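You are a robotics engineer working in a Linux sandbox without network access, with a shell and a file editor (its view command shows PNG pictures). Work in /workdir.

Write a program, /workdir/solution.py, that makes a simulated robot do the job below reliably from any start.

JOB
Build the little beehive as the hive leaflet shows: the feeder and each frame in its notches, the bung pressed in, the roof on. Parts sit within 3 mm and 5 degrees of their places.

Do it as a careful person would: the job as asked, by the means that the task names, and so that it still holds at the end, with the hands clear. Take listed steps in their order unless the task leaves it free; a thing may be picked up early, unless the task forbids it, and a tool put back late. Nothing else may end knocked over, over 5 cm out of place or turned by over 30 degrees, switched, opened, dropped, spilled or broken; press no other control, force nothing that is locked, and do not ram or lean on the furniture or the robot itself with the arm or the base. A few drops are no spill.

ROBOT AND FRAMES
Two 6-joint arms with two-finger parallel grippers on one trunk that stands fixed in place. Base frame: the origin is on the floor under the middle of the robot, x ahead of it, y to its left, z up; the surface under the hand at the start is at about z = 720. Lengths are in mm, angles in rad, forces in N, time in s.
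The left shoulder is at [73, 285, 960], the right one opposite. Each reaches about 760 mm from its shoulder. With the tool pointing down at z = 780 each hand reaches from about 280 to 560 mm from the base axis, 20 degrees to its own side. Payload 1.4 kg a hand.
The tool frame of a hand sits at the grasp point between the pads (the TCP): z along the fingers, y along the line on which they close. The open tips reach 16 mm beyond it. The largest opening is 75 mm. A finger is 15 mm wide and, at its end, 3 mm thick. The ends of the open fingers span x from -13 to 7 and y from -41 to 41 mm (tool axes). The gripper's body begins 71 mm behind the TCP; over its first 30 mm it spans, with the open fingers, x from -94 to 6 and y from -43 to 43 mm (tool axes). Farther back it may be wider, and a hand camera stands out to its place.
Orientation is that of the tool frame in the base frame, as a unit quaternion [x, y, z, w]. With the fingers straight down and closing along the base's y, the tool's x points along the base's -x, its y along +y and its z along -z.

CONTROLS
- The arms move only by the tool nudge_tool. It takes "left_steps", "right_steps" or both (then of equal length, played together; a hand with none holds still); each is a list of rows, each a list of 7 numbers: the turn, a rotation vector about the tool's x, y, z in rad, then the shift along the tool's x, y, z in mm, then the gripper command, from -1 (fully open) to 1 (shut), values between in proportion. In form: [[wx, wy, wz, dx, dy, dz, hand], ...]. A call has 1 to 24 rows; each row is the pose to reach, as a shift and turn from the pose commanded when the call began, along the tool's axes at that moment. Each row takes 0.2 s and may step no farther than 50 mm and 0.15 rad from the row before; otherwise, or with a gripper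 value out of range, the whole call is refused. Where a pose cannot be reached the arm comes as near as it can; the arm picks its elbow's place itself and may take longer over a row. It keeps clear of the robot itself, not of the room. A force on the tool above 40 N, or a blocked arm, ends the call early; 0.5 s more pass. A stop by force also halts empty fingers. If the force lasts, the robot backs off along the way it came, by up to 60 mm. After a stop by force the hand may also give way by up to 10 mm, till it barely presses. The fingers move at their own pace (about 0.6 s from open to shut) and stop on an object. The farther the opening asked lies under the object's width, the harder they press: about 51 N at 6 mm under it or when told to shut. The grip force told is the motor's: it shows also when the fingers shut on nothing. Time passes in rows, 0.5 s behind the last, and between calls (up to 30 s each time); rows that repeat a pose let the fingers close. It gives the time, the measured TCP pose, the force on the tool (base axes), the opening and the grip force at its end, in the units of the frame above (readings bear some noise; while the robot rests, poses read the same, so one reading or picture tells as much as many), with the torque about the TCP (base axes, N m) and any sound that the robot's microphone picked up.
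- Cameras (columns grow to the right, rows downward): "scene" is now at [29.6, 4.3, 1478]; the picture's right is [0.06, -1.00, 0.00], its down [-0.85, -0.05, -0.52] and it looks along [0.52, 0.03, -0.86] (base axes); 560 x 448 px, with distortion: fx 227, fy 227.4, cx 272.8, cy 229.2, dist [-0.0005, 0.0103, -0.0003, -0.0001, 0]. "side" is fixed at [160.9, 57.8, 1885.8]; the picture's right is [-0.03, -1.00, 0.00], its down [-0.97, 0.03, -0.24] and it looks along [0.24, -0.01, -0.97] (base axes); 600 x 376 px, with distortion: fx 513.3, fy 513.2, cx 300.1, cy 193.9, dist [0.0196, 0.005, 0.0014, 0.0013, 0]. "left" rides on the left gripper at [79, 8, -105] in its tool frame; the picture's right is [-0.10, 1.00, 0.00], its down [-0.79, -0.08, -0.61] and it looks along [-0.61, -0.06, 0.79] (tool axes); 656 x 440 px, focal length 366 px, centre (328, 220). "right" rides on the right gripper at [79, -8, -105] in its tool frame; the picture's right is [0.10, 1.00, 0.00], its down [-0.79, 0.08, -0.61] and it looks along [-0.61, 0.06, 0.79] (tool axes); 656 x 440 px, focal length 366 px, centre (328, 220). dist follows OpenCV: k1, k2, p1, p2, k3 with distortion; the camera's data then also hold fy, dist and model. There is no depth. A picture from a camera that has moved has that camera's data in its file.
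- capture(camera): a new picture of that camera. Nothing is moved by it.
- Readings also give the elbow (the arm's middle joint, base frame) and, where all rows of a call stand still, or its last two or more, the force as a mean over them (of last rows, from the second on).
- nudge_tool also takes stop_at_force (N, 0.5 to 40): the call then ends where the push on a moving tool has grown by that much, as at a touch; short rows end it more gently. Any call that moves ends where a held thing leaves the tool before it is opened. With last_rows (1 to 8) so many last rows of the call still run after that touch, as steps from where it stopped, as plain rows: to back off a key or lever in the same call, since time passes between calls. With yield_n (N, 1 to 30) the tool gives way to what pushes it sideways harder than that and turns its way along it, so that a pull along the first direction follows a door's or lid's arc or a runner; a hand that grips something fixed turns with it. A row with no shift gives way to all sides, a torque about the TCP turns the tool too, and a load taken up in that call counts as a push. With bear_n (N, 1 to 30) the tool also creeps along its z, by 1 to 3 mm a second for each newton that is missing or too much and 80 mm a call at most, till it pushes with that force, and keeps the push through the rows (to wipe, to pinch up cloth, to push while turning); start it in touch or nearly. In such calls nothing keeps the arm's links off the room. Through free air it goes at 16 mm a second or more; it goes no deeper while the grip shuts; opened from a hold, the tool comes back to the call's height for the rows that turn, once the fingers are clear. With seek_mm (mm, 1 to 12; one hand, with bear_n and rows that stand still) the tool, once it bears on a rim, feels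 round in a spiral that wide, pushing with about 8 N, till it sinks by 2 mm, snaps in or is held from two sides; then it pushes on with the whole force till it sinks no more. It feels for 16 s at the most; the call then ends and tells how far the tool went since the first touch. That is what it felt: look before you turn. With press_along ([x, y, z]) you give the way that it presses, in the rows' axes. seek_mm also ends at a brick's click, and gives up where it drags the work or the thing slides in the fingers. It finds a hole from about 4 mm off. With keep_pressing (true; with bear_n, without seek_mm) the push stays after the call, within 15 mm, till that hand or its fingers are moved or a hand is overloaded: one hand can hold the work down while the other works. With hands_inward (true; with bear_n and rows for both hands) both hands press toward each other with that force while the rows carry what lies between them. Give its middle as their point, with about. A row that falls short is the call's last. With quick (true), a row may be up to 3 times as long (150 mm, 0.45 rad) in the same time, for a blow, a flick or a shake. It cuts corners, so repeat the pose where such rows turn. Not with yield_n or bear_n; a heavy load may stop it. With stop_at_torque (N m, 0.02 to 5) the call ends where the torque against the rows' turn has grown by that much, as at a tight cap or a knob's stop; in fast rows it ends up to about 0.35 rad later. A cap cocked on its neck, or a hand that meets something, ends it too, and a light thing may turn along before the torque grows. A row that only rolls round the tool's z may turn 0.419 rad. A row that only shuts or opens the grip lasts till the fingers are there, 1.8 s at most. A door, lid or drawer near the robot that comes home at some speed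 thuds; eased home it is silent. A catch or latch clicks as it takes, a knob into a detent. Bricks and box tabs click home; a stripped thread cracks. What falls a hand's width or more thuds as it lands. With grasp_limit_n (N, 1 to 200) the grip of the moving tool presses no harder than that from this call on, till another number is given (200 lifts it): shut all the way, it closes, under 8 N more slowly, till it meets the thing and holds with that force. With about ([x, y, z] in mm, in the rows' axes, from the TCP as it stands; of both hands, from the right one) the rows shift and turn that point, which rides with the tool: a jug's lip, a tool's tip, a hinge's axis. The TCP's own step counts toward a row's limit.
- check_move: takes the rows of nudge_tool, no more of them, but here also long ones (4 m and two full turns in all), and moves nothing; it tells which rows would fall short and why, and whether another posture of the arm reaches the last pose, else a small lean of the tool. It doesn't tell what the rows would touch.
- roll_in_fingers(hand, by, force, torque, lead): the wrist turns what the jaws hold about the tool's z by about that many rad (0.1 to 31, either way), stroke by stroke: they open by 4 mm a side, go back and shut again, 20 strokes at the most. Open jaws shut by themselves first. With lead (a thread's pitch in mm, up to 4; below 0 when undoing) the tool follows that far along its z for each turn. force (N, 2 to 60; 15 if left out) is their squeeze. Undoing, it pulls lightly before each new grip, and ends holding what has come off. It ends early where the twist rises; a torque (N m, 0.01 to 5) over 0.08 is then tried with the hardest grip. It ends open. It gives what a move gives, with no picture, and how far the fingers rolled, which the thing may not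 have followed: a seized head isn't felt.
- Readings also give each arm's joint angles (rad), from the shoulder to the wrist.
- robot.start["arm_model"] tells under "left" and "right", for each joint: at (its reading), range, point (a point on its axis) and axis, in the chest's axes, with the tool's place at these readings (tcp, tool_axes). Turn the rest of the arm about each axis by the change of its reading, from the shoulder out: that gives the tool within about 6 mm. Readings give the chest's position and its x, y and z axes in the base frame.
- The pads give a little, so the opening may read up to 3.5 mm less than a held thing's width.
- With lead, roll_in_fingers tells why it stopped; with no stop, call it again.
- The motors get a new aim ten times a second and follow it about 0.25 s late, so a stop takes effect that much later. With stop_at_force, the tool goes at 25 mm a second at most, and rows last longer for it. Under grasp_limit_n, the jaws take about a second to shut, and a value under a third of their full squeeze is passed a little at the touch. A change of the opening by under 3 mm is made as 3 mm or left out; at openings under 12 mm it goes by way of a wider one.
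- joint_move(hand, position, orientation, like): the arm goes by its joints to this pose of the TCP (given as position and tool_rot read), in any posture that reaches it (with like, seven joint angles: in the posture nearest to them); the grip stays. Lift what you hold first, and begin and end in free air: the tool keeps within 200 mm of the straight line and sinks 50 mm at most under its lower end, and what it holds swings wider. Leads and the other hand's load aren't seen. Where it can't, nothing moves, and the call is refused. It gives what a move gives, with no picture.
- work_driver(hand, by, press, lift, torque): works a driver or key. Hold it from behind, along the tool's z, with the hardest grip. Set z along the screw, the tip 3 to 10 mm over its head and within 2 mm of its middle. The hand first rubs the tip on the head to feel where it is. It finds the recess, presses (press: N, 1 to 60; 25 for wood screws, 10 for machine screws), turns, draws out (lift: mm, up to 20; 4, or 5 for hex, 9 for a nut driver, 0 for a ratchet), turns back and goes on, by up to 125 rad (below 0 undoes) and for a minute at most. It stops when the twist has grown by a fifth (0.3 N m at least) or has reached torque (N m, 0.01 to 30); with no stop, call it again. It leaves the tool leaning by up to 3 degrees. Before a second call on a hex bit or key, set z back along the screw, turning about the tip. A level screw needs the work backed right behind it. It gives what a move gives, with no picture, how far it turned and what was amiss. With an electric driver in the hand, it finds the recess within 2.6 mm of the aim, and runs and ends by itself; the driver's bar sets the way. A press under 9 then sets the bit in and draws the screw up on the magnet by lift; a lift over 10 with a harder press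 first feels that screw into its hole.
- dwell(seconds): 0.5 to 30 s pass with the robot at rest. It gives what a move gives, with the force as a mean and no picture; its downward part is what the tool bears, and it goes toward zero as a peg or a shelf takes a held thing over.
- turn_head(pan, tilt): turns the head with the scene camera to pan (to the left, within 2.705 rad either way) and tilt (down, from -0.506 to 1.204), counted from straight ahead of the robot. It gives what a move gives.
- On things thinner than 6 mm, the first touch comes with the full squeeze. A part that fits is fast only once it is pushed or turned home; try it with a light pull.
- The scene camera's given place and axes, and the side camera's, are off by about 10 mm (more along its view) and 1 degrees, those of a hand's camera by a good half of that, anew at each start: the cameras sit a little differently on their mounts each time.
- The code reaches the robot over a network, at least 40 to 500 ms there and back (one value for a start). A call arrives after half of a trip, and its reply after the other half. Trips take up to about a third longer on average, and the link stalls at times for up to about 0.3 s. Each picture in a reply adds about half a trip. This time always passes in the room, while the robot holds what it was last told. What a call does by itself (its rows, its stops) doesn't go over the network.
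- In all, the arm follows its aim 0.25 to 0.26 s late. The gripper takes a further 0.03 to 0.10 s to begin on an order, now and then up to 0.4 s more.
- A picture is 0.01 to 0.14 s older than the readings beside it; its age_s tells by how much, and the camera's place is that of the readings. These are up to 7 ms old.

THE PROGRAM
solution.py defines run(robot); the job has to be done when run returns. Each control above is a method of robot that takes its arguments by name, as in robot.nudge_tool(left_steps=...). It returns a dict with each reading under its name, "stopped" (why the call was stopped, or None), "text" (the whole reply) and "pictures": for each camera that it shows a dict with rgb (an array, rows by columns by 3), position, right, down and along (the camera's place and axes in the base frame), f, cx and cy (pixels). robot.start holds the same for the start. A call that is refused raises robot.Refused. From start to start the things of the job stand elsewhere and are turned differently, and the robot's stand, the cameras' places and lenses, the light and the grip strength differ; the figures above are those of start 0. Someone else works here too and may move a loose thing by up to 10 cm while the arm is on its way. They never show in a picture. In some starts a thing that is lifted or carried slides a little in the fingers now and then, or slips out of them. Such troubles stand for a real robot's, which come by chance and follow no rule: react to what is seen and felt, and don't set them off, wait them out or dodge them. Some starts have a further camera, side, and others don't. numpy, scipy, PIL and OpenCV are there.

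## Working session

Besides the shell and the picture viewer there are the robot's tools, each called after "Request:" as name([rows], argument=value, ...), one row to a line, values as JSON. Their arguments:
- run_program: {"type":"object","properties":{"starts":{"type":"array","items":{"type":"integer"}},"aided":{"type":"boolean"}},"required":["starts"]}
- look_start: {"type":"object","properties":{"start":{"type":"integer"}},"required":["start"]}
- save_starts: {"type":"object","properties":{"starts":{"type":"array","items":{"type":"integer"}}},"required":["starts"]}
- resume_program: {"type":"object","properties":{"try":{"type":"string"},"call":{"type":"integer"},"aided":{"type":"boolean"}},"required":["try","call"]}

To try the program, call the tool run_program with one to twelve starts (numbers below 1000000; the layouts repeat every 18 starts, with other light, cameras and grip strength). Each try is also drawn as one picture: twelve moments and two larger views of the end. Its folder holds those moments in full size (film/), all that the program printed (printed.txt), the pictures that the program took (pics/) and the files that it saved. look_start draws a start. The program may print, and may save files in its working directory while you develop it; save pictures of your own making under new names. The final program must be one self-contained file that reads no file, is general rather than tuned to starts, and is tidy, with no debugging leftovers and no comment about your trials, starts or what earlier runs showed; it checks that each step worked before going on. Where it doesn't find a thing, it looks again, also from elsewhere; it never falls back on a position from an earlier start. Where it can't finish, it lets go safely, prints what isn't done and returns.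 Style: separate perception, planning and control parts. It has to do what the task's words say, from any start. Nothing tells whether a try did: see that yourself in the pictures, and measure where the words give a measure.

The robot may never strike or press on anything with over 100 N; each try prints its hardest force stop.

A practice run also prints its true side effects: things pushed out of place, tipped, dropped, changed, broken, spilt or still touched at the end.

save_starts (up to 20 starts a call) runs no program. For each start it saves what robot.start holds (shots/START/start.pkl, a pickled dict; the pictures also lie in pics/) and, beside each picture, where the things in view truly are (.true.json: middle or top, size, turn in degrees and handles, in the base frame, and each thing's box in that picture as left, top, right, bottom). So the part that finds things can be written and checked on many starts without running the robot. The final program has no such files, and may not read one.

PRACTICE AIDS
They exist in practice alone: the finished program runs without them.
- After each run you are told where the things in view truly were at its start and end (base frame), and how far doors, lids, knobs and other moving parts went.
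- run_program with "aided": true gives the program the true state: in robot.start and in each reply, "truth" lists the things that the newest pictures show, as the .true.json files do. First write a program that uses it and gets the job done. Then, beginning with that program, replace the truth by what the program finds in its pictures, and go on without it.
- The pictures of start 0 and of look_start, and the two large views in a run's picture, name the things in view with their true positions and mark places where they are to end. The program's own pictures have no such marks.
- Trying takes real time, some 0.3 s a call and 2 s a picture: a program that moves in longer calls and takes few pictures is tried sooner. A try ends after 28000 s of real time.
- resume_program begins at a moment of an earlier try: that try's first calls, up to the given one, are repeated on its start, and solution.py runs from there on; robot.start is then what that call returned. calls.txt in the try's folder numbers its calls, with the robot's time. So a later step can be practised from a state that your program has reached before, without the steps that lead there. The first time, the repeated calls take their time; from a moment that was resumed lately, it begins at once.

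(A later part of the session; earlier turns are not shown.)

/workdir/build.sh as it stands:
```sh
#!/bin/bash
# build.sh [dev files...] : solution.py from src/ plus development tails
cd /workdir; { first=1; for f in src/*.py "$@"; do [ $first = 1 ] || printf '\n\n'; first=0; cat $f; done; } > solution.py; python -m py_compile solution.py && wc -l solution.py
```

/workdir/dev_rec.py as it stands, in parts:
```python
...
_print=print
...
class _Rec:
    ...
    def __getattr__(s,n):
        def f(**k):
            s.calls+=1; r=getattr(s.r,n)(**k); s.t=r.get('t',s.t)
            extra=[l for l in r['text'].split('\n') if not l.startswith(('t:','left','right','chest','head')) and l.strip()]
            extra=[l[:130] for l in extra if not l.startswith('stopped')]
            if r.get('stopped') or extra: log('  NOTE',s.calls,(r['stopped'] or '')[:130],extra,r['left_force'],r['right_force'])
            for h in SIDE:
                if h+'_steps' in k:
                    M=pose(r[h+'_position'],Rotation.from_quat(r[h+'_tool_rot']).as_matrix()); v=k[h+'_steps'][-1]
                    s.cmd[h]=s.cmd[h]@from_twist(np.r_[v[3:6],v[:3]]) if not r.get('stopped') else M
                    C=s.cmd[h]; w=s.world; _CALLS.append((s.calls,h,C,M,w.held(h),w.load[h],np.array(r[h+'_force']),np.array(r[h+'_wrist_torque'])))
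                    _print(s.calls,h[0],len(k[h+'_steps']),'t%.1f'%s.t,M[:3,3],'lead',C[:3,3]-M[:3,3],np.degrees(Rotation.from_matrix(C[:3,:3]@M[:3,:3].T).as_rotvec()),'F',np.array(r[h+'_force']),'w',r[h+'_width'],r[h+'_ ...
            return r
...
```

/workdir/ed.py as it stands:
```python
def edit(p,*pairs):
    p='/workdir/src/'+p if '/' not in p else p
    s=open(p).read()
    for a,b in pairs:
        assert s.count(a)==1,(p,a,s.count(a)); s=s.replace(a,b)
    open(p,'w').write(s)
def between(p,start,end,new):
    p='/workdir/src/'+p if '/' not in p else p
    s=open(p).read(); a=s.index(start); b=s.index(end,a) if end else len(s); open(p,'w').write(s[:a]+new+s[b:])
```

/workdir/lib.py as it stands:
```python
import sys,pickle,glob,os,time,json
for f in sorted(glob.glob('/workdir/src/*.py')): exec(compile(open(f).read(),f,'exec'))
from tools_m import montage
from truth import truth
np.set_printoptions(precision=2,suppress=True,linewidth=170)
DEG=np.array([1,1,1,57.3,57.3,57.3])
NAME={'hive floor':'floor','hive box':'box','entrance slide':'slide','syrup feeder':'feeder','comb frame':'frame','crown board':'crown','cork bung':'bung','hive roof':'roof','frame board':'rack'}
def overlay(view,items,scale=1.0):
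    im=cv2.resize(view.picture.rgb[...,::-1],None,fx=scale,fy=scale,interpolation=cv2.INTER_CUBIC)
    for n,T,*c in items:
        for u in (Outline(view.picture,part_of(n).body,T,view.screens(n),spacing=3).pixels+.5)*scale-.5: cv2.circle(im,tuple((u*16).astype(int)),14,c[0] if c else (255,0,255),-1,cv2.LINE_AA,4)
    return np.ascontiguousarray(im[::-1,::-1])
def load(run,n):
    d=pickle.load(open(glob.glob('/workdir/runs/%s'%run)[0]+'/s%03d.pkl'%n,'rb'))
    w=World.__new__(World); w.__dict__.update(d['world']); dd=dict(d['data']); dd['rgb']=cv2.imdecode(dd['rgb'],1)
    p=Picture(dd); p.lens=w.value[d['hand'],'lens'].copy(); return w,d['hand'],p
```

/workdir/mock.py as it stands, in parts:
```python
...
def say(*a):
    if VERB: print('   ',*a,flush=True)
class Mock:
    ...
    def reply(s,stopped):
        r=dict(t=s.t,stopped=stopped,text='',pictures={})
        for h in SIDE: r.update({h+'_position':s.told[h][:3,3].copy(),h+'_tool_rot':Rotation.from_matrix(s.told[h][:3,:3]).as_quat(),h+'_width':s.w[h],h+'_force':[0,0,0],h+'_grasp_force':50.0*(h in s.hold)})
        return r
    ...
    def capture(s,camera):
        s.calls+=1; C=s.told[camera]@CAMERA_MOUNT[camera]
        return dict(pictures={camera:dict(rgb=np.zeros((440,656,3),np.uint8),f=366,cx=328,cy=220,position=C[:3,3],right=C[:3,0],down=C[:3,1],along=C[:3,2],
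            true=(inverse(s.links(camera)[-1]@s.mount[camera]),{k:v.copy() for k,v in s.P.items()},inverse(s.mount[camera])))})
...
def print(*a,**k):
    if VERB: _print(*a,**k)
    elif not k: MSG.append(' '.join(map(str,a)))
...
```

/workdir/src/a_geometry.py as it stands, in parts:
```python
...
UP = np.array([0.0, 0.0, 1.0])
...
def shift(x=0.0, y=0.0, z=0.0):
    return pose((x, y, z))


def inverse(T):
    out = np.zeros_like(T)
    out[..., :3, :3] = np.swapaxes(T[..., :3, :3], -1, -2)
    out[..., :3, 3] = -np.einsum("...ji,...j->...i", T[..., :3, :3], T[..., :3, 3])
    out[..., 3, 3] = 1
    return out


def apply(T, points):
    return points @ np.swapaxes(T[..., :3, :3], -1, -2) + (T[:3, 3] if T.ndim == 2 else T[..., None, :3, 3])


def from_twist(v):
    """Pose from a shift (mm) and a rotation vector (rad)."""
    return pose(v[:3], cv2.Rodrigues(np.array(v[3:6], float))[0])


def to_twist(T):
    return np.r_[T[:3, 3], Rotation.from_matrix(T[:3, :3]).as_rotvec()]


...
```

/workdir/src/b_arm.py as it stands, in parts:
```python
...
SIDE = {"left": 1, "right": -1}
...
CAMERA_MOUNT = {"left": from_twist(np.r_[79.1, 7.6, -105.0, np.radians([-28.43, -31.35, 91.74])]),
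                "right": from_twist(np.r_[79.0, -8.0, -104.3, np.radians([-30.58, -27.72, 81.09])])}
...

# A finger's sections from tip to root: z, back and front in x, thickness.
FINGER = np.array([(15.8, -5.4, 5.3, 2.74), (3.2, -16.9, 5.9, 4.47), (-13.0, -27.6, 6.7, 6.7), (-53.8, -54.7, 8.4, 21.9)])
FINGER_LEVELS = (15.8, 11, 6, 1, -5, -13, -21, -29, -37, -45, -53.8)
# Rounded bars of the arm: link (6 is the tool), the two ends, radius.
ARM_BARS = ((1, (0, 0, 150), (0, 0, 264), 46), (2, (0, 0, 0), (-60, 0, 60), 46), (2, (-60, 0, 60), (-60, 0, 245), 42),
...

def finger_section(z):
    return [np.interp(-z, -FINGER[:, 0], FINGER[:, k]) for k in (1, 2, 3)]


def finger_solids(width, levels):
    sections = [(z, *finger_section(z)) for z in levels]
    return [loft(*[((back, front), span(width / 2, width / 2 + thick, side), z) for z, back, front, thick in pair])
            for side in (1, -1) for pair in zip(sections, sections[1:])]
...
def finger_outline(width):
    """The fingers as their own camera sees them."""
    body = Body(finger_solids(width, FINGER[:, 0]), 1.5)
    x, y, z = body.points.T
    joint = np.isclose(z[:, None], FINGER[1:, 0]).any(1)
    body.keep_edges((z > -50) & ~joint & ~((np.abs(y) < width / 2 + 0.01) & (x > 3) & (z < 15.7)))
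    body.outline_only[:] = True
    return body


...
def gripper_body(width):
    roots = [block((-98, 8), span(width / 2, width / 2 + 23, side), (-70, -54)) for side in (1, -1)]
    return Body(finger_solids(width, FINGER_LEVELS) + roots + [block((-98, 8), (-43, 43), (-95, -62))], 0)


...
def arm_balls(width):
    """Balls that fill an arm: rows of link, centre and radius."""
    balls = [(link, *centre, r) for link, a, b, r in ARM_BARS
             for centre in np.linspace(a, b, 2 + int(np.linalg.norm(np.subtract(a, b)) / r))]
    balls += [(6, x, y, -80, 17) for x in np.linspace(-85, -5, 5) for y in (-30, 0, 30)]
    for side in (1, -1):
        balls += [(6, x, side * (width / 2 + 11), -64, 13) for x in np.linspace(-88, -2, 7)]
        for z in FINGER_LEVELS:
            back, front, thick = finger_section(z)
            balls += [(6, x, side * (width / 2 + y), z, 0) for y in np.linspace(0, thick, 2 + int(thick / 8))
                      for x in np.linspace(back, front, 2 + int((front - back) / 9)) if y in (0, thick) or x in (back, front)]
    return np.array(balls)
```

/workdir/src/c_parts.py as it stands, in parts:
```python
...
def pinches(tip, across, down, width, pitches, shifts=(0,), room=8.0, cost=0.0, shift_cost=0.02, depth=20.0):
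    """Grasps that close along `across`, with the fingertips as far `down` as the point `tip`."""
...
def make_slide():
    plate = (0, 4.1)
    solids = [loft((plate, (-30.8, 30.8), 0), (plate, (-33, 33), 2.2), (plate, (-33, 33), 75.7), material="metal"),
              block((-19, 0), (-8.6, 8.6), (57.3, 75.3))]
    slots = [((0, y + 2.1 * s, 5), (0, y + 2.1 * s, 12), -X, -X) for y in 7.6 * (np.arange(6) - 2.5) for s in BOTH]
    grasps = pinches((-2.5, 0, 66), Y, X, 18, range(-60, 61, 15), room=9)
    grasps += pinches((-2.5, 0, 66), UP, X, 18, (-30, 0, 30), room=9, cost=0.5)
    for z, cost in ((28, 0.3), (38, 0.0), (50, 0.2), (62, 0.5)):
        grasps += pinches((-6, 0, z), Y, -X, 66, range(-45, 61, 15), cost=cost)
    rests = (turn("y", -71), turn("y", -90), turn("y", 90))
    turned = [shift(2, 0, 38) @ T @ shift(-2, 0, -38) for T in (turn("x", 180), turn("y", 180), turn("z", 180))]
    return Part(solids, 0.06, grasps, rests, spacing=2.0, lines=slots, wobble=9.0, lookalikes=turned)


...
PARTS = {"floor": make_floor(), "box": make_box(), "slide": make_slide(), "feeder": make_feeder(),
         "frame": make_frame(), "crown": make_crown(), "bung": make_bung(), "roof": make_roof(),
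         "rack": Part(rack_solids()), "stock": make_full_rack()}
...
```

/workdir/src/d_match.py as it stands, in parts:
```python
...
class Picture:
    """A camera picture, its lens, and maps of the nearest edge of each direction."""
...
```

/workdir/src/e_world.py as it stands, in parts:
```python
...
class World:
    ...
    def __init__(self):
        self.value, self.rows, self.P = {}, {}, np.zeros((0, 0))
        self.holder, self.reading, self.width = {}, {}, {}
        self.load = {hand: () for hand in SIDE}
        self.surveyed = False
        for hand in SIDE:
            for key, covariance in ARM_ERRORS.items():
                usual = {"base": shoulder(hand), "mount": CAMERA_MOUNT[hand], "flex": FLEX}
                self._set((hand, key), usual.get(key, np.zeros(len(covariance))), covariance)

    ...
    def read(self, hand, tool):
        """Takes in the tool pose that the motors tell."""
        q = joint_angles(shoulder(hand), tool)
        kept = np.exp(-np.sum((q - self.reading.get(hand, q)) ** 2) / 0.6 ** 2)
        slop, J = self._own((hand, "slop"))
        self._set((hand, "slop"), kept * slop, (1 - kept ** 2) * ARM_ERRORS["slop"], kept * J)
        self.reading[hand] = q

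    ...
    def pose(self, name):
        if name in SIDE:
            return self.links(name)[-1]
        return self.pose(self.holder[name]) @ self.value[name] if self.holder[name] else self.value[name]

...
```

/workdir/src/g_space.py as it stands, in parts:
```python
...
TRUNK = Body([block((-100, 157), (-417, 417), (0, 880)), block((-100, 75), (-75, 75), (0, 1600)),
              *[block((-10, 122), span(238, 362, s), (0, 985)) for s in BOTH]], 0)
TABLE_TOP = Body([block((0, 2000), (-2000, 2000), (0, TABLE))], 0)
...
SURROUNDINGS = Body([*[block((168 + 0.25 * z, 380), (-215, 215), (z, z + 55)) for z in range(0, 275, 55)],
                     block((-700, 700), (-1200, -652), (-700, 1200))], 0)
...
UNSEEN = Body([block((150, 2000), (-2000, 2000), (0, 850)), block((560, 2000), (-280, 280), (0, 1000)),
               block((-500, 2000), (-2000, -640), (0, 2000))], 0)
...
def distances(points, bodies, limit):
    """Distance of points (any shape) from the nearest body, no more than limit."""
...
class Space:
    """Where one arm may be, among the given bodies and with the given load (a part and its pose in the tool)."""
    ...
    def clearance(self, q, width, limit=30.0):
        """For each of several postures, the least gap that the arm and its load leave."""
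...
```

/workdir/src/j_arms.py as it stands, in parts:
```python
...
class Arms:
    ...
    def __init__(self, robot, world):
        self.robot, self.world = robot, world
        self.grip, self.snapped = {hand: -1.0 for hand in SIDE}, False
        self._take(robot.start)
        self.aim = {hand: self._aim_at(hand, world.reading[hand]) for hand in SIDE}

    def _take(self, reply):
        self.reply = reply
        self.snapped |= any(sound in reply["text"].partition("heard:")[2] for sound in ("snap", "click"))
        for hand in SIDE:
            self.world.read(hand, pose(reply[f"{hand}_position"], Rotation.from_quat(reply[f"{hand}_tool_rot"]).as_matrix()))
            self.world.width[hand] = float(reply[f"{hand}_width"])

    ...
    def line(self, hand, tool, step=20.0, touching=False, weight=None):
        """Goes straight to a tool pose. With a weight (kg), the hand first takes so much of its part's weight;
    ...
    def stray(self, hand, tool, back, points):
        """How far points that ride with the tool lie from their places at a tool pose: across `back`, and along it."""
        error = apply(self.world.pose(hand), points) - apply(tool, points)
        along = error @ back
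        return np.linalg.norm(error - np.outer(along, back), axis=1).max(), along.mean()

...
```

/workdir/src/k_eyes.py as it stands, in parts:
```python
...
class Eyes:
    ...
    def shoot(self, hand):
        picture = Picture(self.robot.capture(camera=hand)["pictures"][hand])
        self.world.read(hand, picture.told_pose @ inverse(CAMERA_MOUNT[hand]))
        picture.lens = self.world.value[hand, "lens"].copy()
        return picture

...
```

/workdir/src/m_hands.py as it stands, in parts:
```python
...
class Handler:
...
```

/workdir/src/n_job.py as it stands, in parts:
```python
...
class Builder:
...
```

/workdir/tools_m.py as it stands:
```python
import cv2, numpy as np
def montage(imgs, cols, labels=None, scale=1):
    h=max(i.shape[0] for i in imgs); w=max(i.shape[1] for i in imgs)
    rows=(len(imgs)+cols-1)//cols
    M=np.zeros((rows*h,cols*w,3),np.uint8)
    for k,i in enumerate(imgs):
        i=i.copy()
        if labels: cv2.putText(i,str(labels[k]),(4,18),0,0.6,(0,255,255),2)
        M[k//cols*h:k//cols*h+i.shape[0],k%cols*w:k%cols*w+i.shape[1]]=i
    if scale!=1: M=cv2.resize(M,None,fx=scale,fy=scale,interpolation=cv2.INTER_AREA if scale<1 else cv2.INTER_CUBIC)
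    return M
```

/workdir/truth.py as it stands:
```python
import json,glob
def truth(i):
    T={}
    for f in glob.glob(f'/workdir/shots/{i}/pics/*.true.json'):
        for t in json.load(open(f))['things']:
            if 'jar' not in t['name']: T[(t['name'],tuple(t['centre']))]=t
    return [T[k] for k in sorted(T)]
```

View /workdir/v/out.png

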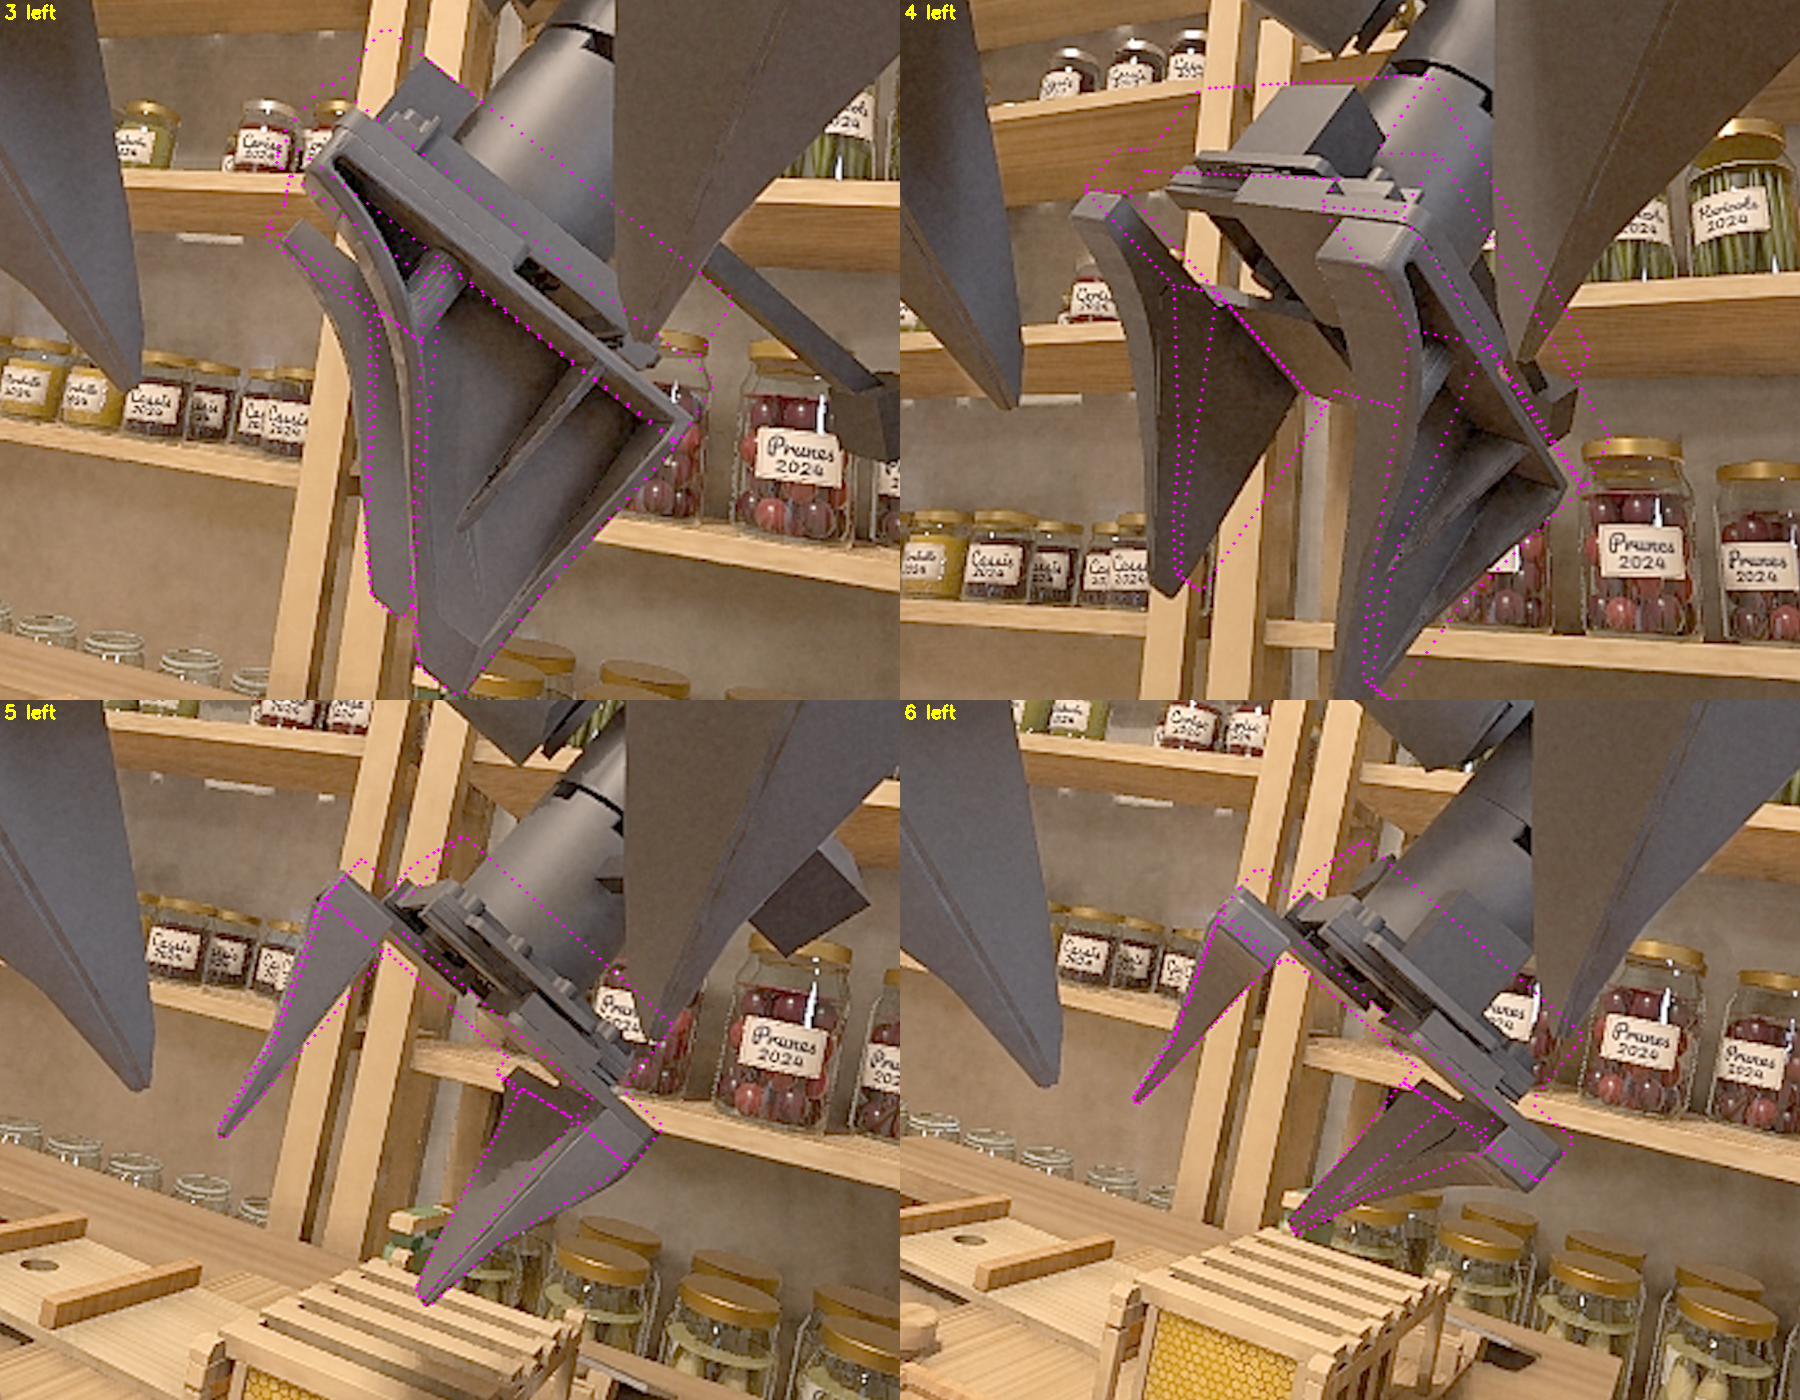

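```bash
cd /workdir && export OMP_NUM_THREADS=1 OPENBLAS_NUM_THREADS=1 && cat > t_.py <<'E'
from lib import *
run='019_start11'; C=pickle.load(open('runs/%s/calls.pkl'%run,'rb'))
for n,cs in ((16,(44,)),(17,(50,)),(18,(56,)),(19,(62,)),(20,(68,))):
    w,h,p=load(run,n)
    for c in cs:
        M=[x for x in C if x[0]==c][0][3]; w.read(h,M); T=inverse(w.pose(h))@w.pose('rack')
        P=apply(T,PARTS['rack'].body.corners); P=P[np.argsort(np.linalg.norm(P-[-45,-45,-40],axis=1))[:6]]
        Q=apply(T,PARTS['rack'].body.corners); Q=Q[np.argsort(np.linalg.norm(Q-[-45,45,-40],axis=1))[:6]]
        print(c,'rack corners in tool',(P if np.linalg.norm(P[0]-[-45,-45,-40])<np.linalg.norm(Q[0]-[-45,45,-40]) else Q).round(0).tolist())
b=arm_balls(75); b=b[b[:,0]==6]; d=distances(apply(w.pose(h),b[:,1:4]),[(PARTS['rack'].body,w.pose('rack'))],b[:,4]+30)-b[:,4]
for k in np.argsort(d)[:8]: print(b[k],d[k])
print(w.pose(h)); print(apply(w.pose('rack'),np.array([[57,-103,85.],[-57,-103,85]])))
E
python t_.py
```

```text
44 rack corners in tool [[-49.0, 41.0, -34.0], [-51.0, 50.0, -33.0], [-48.0, 38.0, -30.0], [-51.0, 53.0, -29.0], [-47.0, 41.0, -25.0], [-46.0, 38.0, -25.0]]
50 rack corners in tool [[-51.0, 40.0, -35.0], [-52.0, 49.0, -34.0], [-49.0, 37.0, -31.0], [-52.0, 51.0, -30.0], [-48.0, 39.0, -26.0], [-48.0, 37.0, -26.0]]
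56 rack corners in tool [[-48.0, 40.0, -33.0], [-50.0, 49.0, -33.0], [-47.0, 37.0, -29.0], [-50.0, 51.0, -28.0], [-46.0, 39.0, -24.0], [-46.0, 37.0, -25.0]]
62 rack corners in tool [[-50.0, 39.0, -34.0], [-52.0, 48.0, -34.0], [-48.0, 37.0, -30.0], [-51.0, 51.0, -29.0], [-48.0, 39.0, -25.0], [-47.0, 37.0, -26.0]]
68 rack corners in tool [[-50.0, 40.0, -35.0], [-52.0, 48.0, -34.0], [-49.0, 37.0, -31.0], [-52.0, 51.0, -30.0], [-48.0, 39.0, -26.0], [-47.0, 37.0, -26.0]]
[  6.   -43.54  37.5  -37.     0.  ] 6.33396679582957
[  6.   -43.54  45.32 -37.     0.  ] 7.979187934860953
[  6.   -38.23  37.5  -29.     0.  ] 9.64936593915244
[  6.   -43.54  53.14 -37.     0.  ] 9.672296395965146
[  6.   -48.85  37.5  -45.     0.  ] 10.017292822642302
[  6.   -48.85  43.71 -45.     0.  ] 10.583746327474676
[  6.   -38.23  43.83 -29.     0.  ] 10.92053362030147
[  6.   -48.85  49.91 -45.     0.  ] 11.284385770189203
[[  -0.95   -0.22    0.22  378.82]
 [  -0.21    0.98    0.06 -479.28]
 [  -0.23    0.01   -0.97  770.35]
 [   0.      0.      0.      1.  ]]
[[ 414.86 -429.18  816.03]
 [ 300.86 -429.48  815.87]]
```

```bash
cd /workdir && cat > dev_fing.py <<'E'
def run(robot):
    robot=_Rec(robot); b=Builder(robot); w=b.world
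    w.__dict__.update(pickle.load(open('/workdir/runs/019_start11/s016.pkl','rb'))['world']); b.arms._take(robot.start); h='right'
    b.eyes.shoot(h); T0=w.pose(h)
    def rep(tag):
        P=apply(inverse(w.pose(h))@w.pose('rack'),PARTS['rack'].body.corners); P=P[(P[:,1]>35)&(P[:,1]<62)&(P[:,0]>-100)&(P[:,0]<0)&(P[:,2]<20)]
        P=P[np.argsort(-(P[:,0]*.75-P[:,2]*.66))[:3]]
        _print(tag,'short %.1f'%(inverse(G)@w.pose(h))[2,3],P.round(1).tolist(),'tip',apply(inverse(w.pose('slide'))@w.pose(h),np.array([0,37.5,15.8])),b.arms.reply['right_force'])
    for dx in (7,0,-7,-14,-21,-28,-35,14):
        b.arms.line(h,w.pose(h)@shift(z=-22)); z=min(0,dx*1.1)
        b.arms.line(h,T0@shift(dx,0,min(z-22,(inverse(T0)@w.pose(h))[2,3])))
        b.arms.line(h,T0@shift(dx,0,z-14))
        for k in range(6):
            G=T0@shift(dx,0,z-6+7*k); b.arms.line(h,G,step=5.,touching=True)
            if (inverse(G)@w.pose(h))[2,3]<-4: break
        rep(dx)
E
./build.sh dev_rec.py dev_fing.py
```

```text
2576 solution.py
```

Request:
resume_program(try="019_start11", call=44, aided=true)

```text
start 11: the program ran to its end; ended at 129 s after 51 calls; force stops 0; side effects: hive right board is still touched; picture: runs/023_start11/film.png
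truly, at the start (base frame, mm): hive box middle [323.0, 353.0, 782.0], turned -78.0 degrees; entrance slide middle [391.0, -477.0, 743.0], turned 102.0 degrees; comb frame middle [358.0, -240.0, 776.0], turned -90.0 degrees; comb frame middle [358.0, -274.0, 776.0], turned -90.0 degrees; comb frame middle [358.0, -308.0, 776.0], turned -90.0 degrees; comb frame middle [358.0, -342.0, 776.0], turned -90.0 degrees; comb frame middle [358.0, -376.0, 776.0], turned -90.0 degrees; syrup feeder middle [283.0, -154.0, 760.0], turned 134.0 degrees; crown board middle [520.0, -340.0, 743.0], turned -90.0 degrees; hive roof middle [579.0, 358.0, 762.0], turned -114.0 degrees; cork bung middle [339.0, -539.0, 733.0], turned 98.0 degrees; hive floor middle [445.0, -50.0, 739.0], turned -90.0 degrees; frame board middle [440.0, -370.0, 767.0], turned -90.0 degrees; hive box board middle [428.0, 282.0, 725.0], turned -90.0 degrees
truly, at the end (base frame, mm): hive box middle [459.0, -49.0, 802.0], turned -90.0 degrees; entrance slide middle [391.0, -477.0, 743.0], turned 102.0 degrees; comb frame middle [358.0, -240.0, 776.0], turned -90.0 degrees; comb frame middle [358.0, -274.0, 776.0], turned -90.0 degrees; comb frame middle [358.0, -308.0, 776.0], turned -90.0 degrees; comb frame middle [358.0, -342.0, 776.0], turned -90.0 degrees; comb frame middle [358.0, -376.0, 776.0], turned -90.0 degrees; syrup feeder middle [283.0, -154.0, 760.0], turned 134.0 degrees; crown board middle [520.0, -340.0, 743.0], turned -90.0 degrees; hive roof middle [579.0, 358.0, 762.0], turned -114.0 degrees; cork bung middle [339.0, -539.0, 733.0], turned 98.0 degrees; frame board middle [440.0, -370.0, 767.0], turned -90.0 degrees; bottled pears jar middle [381.0, -776.0, 683.0], turned -160.0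 degrees; bottled pears jar middle [264.0, -775.0, 683.0], turned 162.0 degrees; bottled pears jar middle [507.0, -780.0, 683.0], turned -172.0 degrees; bottled pears jar middle [143.0, -775.0, 683.0], turned -155.0 degrees
7 short -9.0 [[-57.3, 41.5, -39.4], [-55.7, 38.6, -35.4], [-59.1, 50.0, -38.9]] tip [ -3.4 -37.2  22.9] [-5.1, 0.4, 5.5]
0 short -7.4 [[-50.1, 40.9, -34.0], [-48.5, 38.1, -30.0], [-52.0, 49.5, -33.4]] tip [  3.9 -37.9  28.1] [-3.0, -0.7, 5.9]
-7 short -6.4 [[-42.7, 40.1, -27.4], [-41.1, 37.2, -23.4], [-44.4, 48.7, -26.9]] tip [ 12.2 -38.9  33.6] [-2.4, 0.0, 4.2]
-14 short -5.3 [[-37.5, 40.6, -20.8], [-35.9, 37.7, -16.8], [-39.3, 49.2, -20.2]] tip [ 20.  -38.5  36.7] [1.5, -0.9, 2.5]
-21 short -4.9 [[-30.2, 40.5, -13.7], [-28.7, 37.6, -9.7], [-32.0, 49.1, -13.2]] tip [ 28.7 -38.3  41.9] [-2.6, -0.8, 3.9]
-28 short -6.4 [[-21.8, 41.1, -4.3], [-20.2, 38.3, -0.3], [-23.6, 49.7, -3.8]] tip [ 39.9 -37.7  47.8] [-1.6, -0.8, 3.3]
-35 short -5.6 [[-14.2, 41.3, 2.6], [-12.6, 38.5, 6.6], [-16.0, 49.9, 3.1]] tip [ 48.5 -37.6  53.4] [-3.0, 0.8, 3.6]
14 short -5.2 [[-63.3, 40.1, -43.0], [-61.7, 37.2, -39.0], [-65.1, 48.7, -42.5]] tip [ -8.5 -38.8  18.1] [-3.0, 0.5, 5.0]
```

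```bash
cd /workdir && export OMP_NUM_THREADS=1 OPENBLAS_NUM_THREADS=1 && python - <<'E'
from ed import *
edit('b_arm.py',
("""# A finger's sections from tip to root: z, back and front in x, thickness.
FINGER = np.array([(15.8, -5.4, 5.3, 2.74), (3.2, -16.9, 5.9, 4.47), (-13.0, -27.6, 6.7, 6.7), (-53.8, -54.7, 8.4, 21.9)])
FINGER_LEVELS = (15.8, 11, 6, 1, -5, -13, -21, -29, -37, -45, -53.8)
""","""# A finger's sections from tip to root (z, back and front in x, thickness): as it looks, and the room it needs.
FINGER = np.array([(15.8, -5.4, 5.3, 2.74), (3.2, -16.9, 5.9, 4.47), (-13, -27.6, 6.7, 6.7), (-53.8, -54.7, 8.4, 21.9)])
FINGER_ROOM = np.array([(15.8, -5.4, 5.3, 2.7), (11, -9.8, 5.5, 3.4), (6, -14.3, 5.8, 4.1), (1, -19, 6, 5),
                        (-5, -24.7, 6.3, 6.2), (-13, -32, 6.7, 8), (-21, -39.5, 7, 10.5), (-29, -47.5, 7.4, 13.2),
                        (-37, -57, 7.7, 16), (-45, -70, 8, 19), (-54, -85, 8.4, 22)])
"""),
("""def finger_section(z):
    return [np.interp(-z, -FINGER[:, 0], FINGER[:, k]) for k in (1, 2, 3)]


def finger_solids(width, levels):
    sections = [(z, *finger_section(z)) for z in levels]
""","""def finger_solids(width, sections):
"""),
("finger_solids(width, FINGER[:, 0]), 1.5)","finger_solids(width, FINGER), 1.5)"),
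("finger_solids(width, FINGER_LEVELS)","finger_solids(width, FINGER_ROOM)"),
("""        for z in FINGER_LEVELS:
            back, front, thick = finger_section(z)
""","""        for z, back, front, thick in FINGER_ROOM:
"""))
edit('e_world.py',("self.holder, self.reading, self.width = {}, {}, {}","self.holder, self.reading, self.told, self.width = {}, {}, {}, {}"))
edit('j_arms.py',("""            self.world.read(hand, pose(reply[f"{hand}_position"], Rotation.from_quat(reply[f"{hand}_tool_rot"]).as_matrix()))
""","""            told = pose(reply[f"{hand}_position"], Rotation.from_quat(reply[f"{hand}_tool_rot"]).as_matrix())
            self.world.told[hand] = told
            self.world.read(hand, told)
"""))
edit('k_eyes.py',("""        self.robot, self.world = robot, world

    def shoot(self, hand):
        picture = Picture(self.robot.capture(camera=hand)["pictures"][hand])
        self.world.read(hand, picture.told_pose @ inverse(CAMERA_MOUNT[hand]))
""","""        self.robot, self.world = robot, world
        self.told_shifts = {hand: [] for hand in SIDE}

    def shoot(self, hand):
        \"\"\"Takes a picture. Its camera's told place gives a steadier reading of the arm than the last move did.\"\"\"
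        picture = Picture(self.robot.capture(camera=hand)["pictures"][hand])
        tool, shifts = picture.told_pose @ inverse(CAMERA_MOUNT[hand]), self.told_shifts[hand]
        shifts.append(to_twist(inverse(tool) @ self.world.told[hand]))
        self.world.read(hand, tool @ from_twist(np.median(shifts, 0)))
"""))
edit('c_parts.py',("""    for z, cost in ((28, 0.3), (38, 0.0), (50, 0.2), (62, 0.5)):
        grasps += pinches((-6, 0, z), Y, -X, 66, range(-45, 61, 15), cost=cost)
""","""    for z, deep, cost in ((12, 1.5, 3.0), (20, 4, 1.0), (28, 6, 0.3), (38, 6, 0.0), (50, 6, 0.2), (62, 6, 0.5), (70, 6, 1.0)):
        grasps += pinches((-deep, 0, z), Y, -X, 66, range(-45, 61, 15), cost=cost)
"""))
E
cat reach.py | head -30; for a in "11 slide" "12 slide" "15 slide" "13 feeder"; do echo == $a; python why.py $a 6 | tail -8; done
```

```text
from lib import *
TRUE=pickle.load(open('/workdir/v/truth18.pkl','rb'))
def world_for(i,name):
    P=TRUE[i]; w=World(); w.surveyed=True
    for h in SIDE: w.read(h,shift(270,300*SIDE[h],1100)@DOWN); w.width[h]=75.
    w.put('floor',P['floor'],spread(1,1)); w.put('rack',P['rack'],spread(1,1)); done=True
    for n,s in SEATS.items():
        if n==name: done=False
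        T=w.pose(s.base)@s.place if done else P[n].copy()
        if not done and n not in FRAMES and T[2,3]<800: T[2,3]+=max(0,720-apply(T,part_of(n).body.corners)[:,2].min())
        w.put(n,T,spread(1,1))
    return w
def best(w,name,T,grasps,hands=SIDE,app=(0,15,35)):
    out=[]; bodies=obstacles(w,[name]); G=np.array([g.T for g in grasps]); part=part_of(name)
    for h in hands:
        sp=Space(w,h,bodies+[(part.body,T)]*(name!='bung')); q,m=sp.solve(T@G); m=np.minimum(m,sp.solve(shift(z=25)@T@G)[1])
        for k in np.argsort(-m):
            if m[k]<0: break
            g=grasps[k]; c=sp.clearance(sp.solve(np.array([T@g.T@shift(z=-d) for d in app]))[0],g.opening,8.).min()
            if c>1: out.append((h[0],round(float(m[k]),2),g.tag,round(float(c),1)))
            if len(out)>=(3 if h=='left' else 6): break
    return out
def fam(tip,across,down,width,pitches,shifts,room,roll=0,yaw=0):
    out=[]
    for p in pitches:
        for s in shifts:
            for g in pinches(tip,across,down,width,(p,),(s,),room):
                c=np.array(tip,float)-8*np.array(down); al=np.cross(across,down)
                M=pose(c)@from_twist(np.r_[0,0,0,np.radians(yaw)*np.array(down)])@from_twist(np.r_[0,0,0,np.radians(roll)*al])@pose(-c)
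                g.T=pose(-np.array(down)*abs(np.sin(np.radians(roll)))*(width/2+room-3))@M@g.T; g.tag=(p,s,roll,yaw); out.append(g)
== 11 slide
in rack [  -3.87 -159.84   22.32] [ -10.28 -191.66    0.7 ] [  77.13 -111.8    26.42]
right 37 66 0.83 [ 8.  0. 12.] [ 0.46  0.1  -0.88] {'slide': 4.5}
right 53 66 0.85 [ 5.  0. 20.] [ 0.46  0.1  -0.88] {'slide': 4.5}
right 36 66 0.94 [ 7.  0. 12.] [ 0.22  0.05 -0.97] {'slide': 4.5}
right 69 66 0.86 [ 3.  0. 28.] [ 0.46  0.1  -0.88] {'slide': 4.5}
right 102 66 0.69 [ 3.  0. 50.] [ 0.67  0.14 -0.73] {'rack': 5.9, 'slide': 4.5}
right 86 66 0.66 [ 3.  0. 38.] [ 0.67  0.14 -0.73] {'rack': 4.1, 'slide': 4.5}
[('right', 66, True), ('left', 18, False)] 7.238754987716675
== 12 slide
in rack [198.85 100.27   0.19] [120.75  47.78   0.19] [209.13 131.61  28.71]
right 126 66 0.99 [ 3.  0. 70.] [ 0.42  0.13 -0.9 ] {'box': -2.7, 'slide': 4.5, 'frame 2': -1.7, 'frame 3': 0.2}
right 124 66 0.37 [ 3.  0. 70.] [-0.07 -0.02 -1.  ] {'box': -4.6, 'slide': 4.5}
right 93 66 0.83 [ 3.  0. 50.] [ 0.18  0.06 -0.98] {'box': -4.6, 'slide': 4.5}
right 109 66 0.85 [ 3.  0. 62.] [ 0.18  0.06 -0.98] {'box': -4.8, 'slide': 4.5}
right 45 66 0.77 [ 5.  0. 20.] [ 0.18  0.06 -0.98] {'floor': 0.8, 'rack': 3.1, 'box': -5.2, 'slide': 4.5}
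right 108 66 0.34 [ 3.  0. 62.] [-0.07 -0.02 -1.  ] {'box': -5.2, 'slide': 4.5}
None 14.697248458862305
== 15 slide
in rack [-48.67 -45.29  -0.72] [-126.69  -87.13   -9.48] [-44.21 -12.72  16.46]
right 92 66 0.55 [ 3.  0. 50.] [ 0.08  0.02 -1.  ] {'rack': -13.6, 'slide': 4.5, 'frame 3': -11.0, 'frame 4': -3.8, 'frame 5': -2.8, 'trunk': -4.2}
right 29 66 0.44 [ 8.  0. 12.] [ 0.33  0.09 -0.94] {'rack': -15.2, 'slide': 4.5, 'frame 3': -8.6, 'frame 4': -4.5, 'frame 5': -3.2, 'trunk': -10.8}
right 108 66 0.51 [ 3.  0. 62.] [ 0.08  0.02 -1.  ] {'rack': -11.0, 'slide': 4.5, 'frame 3': -8.5, 'frame 4': -3.9, 'frame 5': 0.9, 'trunk': -15.2}
right 44 66 0.67 [ 5.  0. 20.] [ 0.08  0.02 -1.  ] {'rack': -14.3, 'slide': 4.5, 'frame 3': -15.6, 'frame 4': -7.9, 'frame 5': -7.9}
right 76 66 0.6 [ 3.  0. 38.] [ 0.08  0.02 -1.  ] {'rack': -15.7, 'slide': 4.5, 'frame 3': -13.3, 'frame 4': -5.0, 'frame 5': -5.0}
right 45 66 0.41 [ 5.  0. 20.] [ 0.33  0.09 -0.94] {'rack': -13.9, 'slide': 4.5, 'frame 3': -7.8, 'frame 4': -3.0, 'frame 5': 0.9, 'trunk': -17.8}
None 6.804372787475586
== 13 feeder
in rack [-112.5   -57.06   60.3 ] [-135.67 -116.8   -10.  ] [-89.32   2.68  70.6 ]
right 2 18 0.39 [20.  0. -0.] [-0.04  0.17 -0.98] {'feeder': 4.4}
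right 5 18 0.31 [20.  0. -1.] [ 0.  0. -1.] {'feeder': 4.4, 'trunk': 2.5}
right 0 18 0.34 [ 0.  0. -0.] [-0.04  0.17 -0.98] {'feeder': 4.4, 'trunk': 1.3}
right 8 18 0.27 [20.  0. -0.] [ 0.04 -0.17 -0.98] {'feeder': 4.4, 'trunk': -1.5}
right 3 18 0.28 [ 0.  0. -1.] [ 0.  0. -1.] {'feeder': 4.4, 'trunk': -2.7}
right 1 18 0.3 [-20.   0.  -0.] [-0.04  0.17 -0.98] {'feeder': 4.4, 'trunk': -3.9}
[('right', 18, False), ('right', 18, False)] 1.1335372924804688
```

```bash
cd /workdir && export OMP_NUM_THREADS=1 OPENBLAS_NUM_THREADS=1 && ./build.sh dev_rec.py && timeout 500 python mock.py 1,2 2>&1 | cut -c1-400
```

```text
2560 solution.py
== 1 sim 973 cpu 45 calls 976 bad {'roof': 434} hits {'crown>feeder': -5.1, 'crown>frame 1': -4.4, 'crown>frame 4': -3.9, 'crown>frame 5': -5.0, 'r>roof': -16.8} 
    {'slide': 'r~(w66 t82) l(w18 t74)', 'frame 1': 'r(w18 t0) l(w18 t29)'} 
    ['Trouble: the roof did not go into its place.', 'Not fitted: roof.']
== 2 sim 100 cpu 24 calls 76 bad {'box': 3, 'slide': 473, 'feeder': 444, 'frame 1': 296, 'frame 2': 295, 'frame 3': 295, 'frame 4': 295, 'frame 5': 295, 'crown': 639, 'bung': 258, 'roof': 362} hits {} 
    {'slide': 'r~(w66 t90) l(w18 t74)'} 
    ['Trouble: no free route for the right arm.', 'The hands could not be taken clear.', 'Not fitted: slide, feeder, frame 1, frame 2, frame 3, frame 4, frame 5, crown, bung, roof.']
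```

```bash
cd /workdir && export OMP_NUM_THREADS=1 OPENBLAS_NUM_THREADS=1 && cat > v/pre.py <<'E'
_route=Space.route
def route(s,a,b,w):
    r=_route(s,a,b,w)
    if r is None:
        _print('NO ROUTE',s.hand,'from',s.tool(a)[:3,3],a.round(2),'to',s.tool(b)[:3,3],b.round(2),'gaps',s.clearance(np.array([a,b]),w),[f.name for f in traceback.extract_stack()[2:-1]])
        names={id(p.body):n for n,p in PARTS.items()}; names.update({id(TRUNK):'trunk',id(TABLE_TOP):'table',id(SURROUNDINGS):'around',id(UNSEEN):'unseen'})
        for q in (a,b):
            o=[]
            for B in s.bodies:
                t=Space.__new__(Space); t.__dict__.update(s.__dict__); t.bodies=[B]; c=t.clearance(q[None],w)[0]
                if c<18: o.append((names.get(id(B[0]),'arm'),round(float(c),1)))
            _print('   ',o)
    return r
Space.route=route
_mis=misfit
def misfit(w,n):
    r=_mis(w,n); say('misfit',n,np.array(r)); return r
_feel=Handler.feel_way_in
def feel(s,h,T,P):
    r=_feel(s,h,T,P); say('feel',r,np.array(s.arms.stray(h,T[-1],UP,P))); return r
Handler.feel_way_in=feel
E
PRE=v/pre.py V=1 timeout 500 python mock.py 2 box slide 2>&1 | cut -c1-300 | head -30;  PRE=v/pre.py V=1 timeout 500 python mock.py 1 box "frame 1" crown roof 2>&1 | cut -c1-300 | head -50
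```

```text
    PLAN box l(w13 t24) 0.1s
    PLAN box l(w13 t23) 0.0s
    feel True [0.7 1. ]
    misfit box [1.6 0.9]
    misfit box [2.1 0.1]
    misfit box [2.1 0.1]
    misfit box [2.1 0.1]
    PLAN slide r~(w66 t90) l(w18 t74) 1.8s
    PLAN slide r~(w66 t89) l(w18 t74) 0.7s
NO ROUTE right from [ 369.5 -390.1  782.3] [-0.4  0.3  2.7 -0.5  0.3  0.3] to [ 395.2  -17.3 1029.8] [ 0.4  0.2  2.5 -1.1  0.7 -1.6] gaps [13.2 30. ] ['build', 'fit', 'keep_at', '<lambda>', 'advance', 'go_to', 'go']
    [('feeder', 13.2)]
    []
Trouble: no free route for the right arm.
    PLAN slide r~(w66 t75) l(w18 t74) 0.7s
NO ROUTE right from [ 368.8 -389.6  781.8] [-0.4  0.3  2.7 -0.5  0.3  0.3] to [ 395.8  -17.3 1032.3] [ 0.4  0.1  2.3 -0.5  0.7 -1.8] gaps [13.4 30. ] ['build', 'fit', 'keep_at', '<lambda>', 'advance', 'go_to', 'go']
    [('feeder', 13.4)]
    []
Trouble: no free route for the right arm.
    PLAN slide r~(w66 t75) l(w18 t74) 0.7s
NO ROUTE right from [ 368.5 -389.7  781.8] [-0.4  0.3  2.7 -0.5  0.3  0.3] to [ 395.8  -17.3 1032.3] [ 0.4  0.1  2.3 -0.5  0.7 -1.8] gaps [13.2 30. ] ['build', 'fit', 'keep_at', '<lambda>', 'advance', 'go_to', 'go']
    [('feeder', 13.2)]
    []
Trouble: no free route for the right arm.
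    PLAN slide r~(w66 t75) l(w18 t74) 0.8s
NO ROUTE right from [ 369.2 -390.5  782.4] [-0.4  0.2  2.7 -0.5  0.3  0.3] to [ 395.8  -17.3 1032.3] [ 0.4  0.1  2.3 -0.5  0.7 -1.8] gaps [12.8 30. ] ['build', 'fit', 'keep_at', '<lambda>', 'advance', 'go_to', 'go']
    [('feeder', 12.8)]
    []
Trouble: no free route for the right arm.
    PLAN slide r~(w66 t75) l(w18 t74) 0.7s
NO ROUTE right from [ 369.9 -390.3  782.9] [-0.4  0.2  2.7 -0.5  0.3  0.3] to [ 395.8  -17.3 1032.3] [ 0.4  0.1  2.3 -0.5  0.7 -1.8] gaps [13.1 30. ] ['build', 'fit', 'keep_at', '<lambda>', 'advance', 'go_to', 'go']
    PLAN box l(w13 t24) 0.0s
    PLAN box l(w13 t23) 0.0s
    feel True [1.1 1.1]
    misfit box [0.7 1.2]
    misfit box [1.  0.4]
    misfit box [1.  0.4]
    misfit box [1.  0.4]
    PLAN frame 1 r(w18 t0) l(w18 t29) 3.1s
    PLAN frame 1 r(w18 t0) l(w18 t29) 0.8s
    PLAN frame 1 l(w18 t29) 0.1s
    PLAN frame 1 l(w18 t29) 0.0s
    feel True [1.2 1.8]
    misfit frame 1 [1.4 1.3]
    misfit frame 1 [0.7 0.1]
    misfit frame 1 [0.7 0.1]
    misfit frame 1 [0.7 0.1]
    PLAN crown r~(w13 t35) l~(w13 t72) r(w13 t39) 9.2s
    PLAN crown r~(w13 t35) l~(w13 t72) r(w13 t39) 1.4s
    PLAN crown l~(w13 t72) r(w13 t39) 0.8s
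    PLAN crown r(w13 t39) 0.0s
    feel True [0.5 1.2]
    misfit crown [1.8 2.7]
    feel True [0.3 1.3]
    misfit crown [1.1 2.6]
    feel True [0.7 2.5]
    misfit crown [1.7 6.3]
    feel True [0.5 1.5]
    misfit crown [1.2 3.2]
    feel True [2.2 1.2]
    misfit crown [1.4 3.8]
    feel True [0.2 1.6]
    misfit crown [2.3 4.3]
    feel True [1.4 1.4]
    misfit crown [1.3 5.5]
    feel True [0.4 1.5]
    misfit crown [1.1 3.8]
Trouble: the crown did not go into its place.
    PLAN crown r(w13 t39) 0.0s
    feel True [1.  1.8]
    misfit crown [0.5 1.8]
    misfit crown [0.4 0.6]
    misfit crown [0.4 0.6]
    misfit crown [0.4 0.6]
    PLAN roof l(w15 t65) 0.0s
    PLAN roof l(w15 t64) 0.0s
    feel True [0.5 1.6]
    misfit roof [1.5 3.1]
    feel True [0.2 1.5]
    misfit roof [1.  4.1]
    feel True [0.4 1.7]
```

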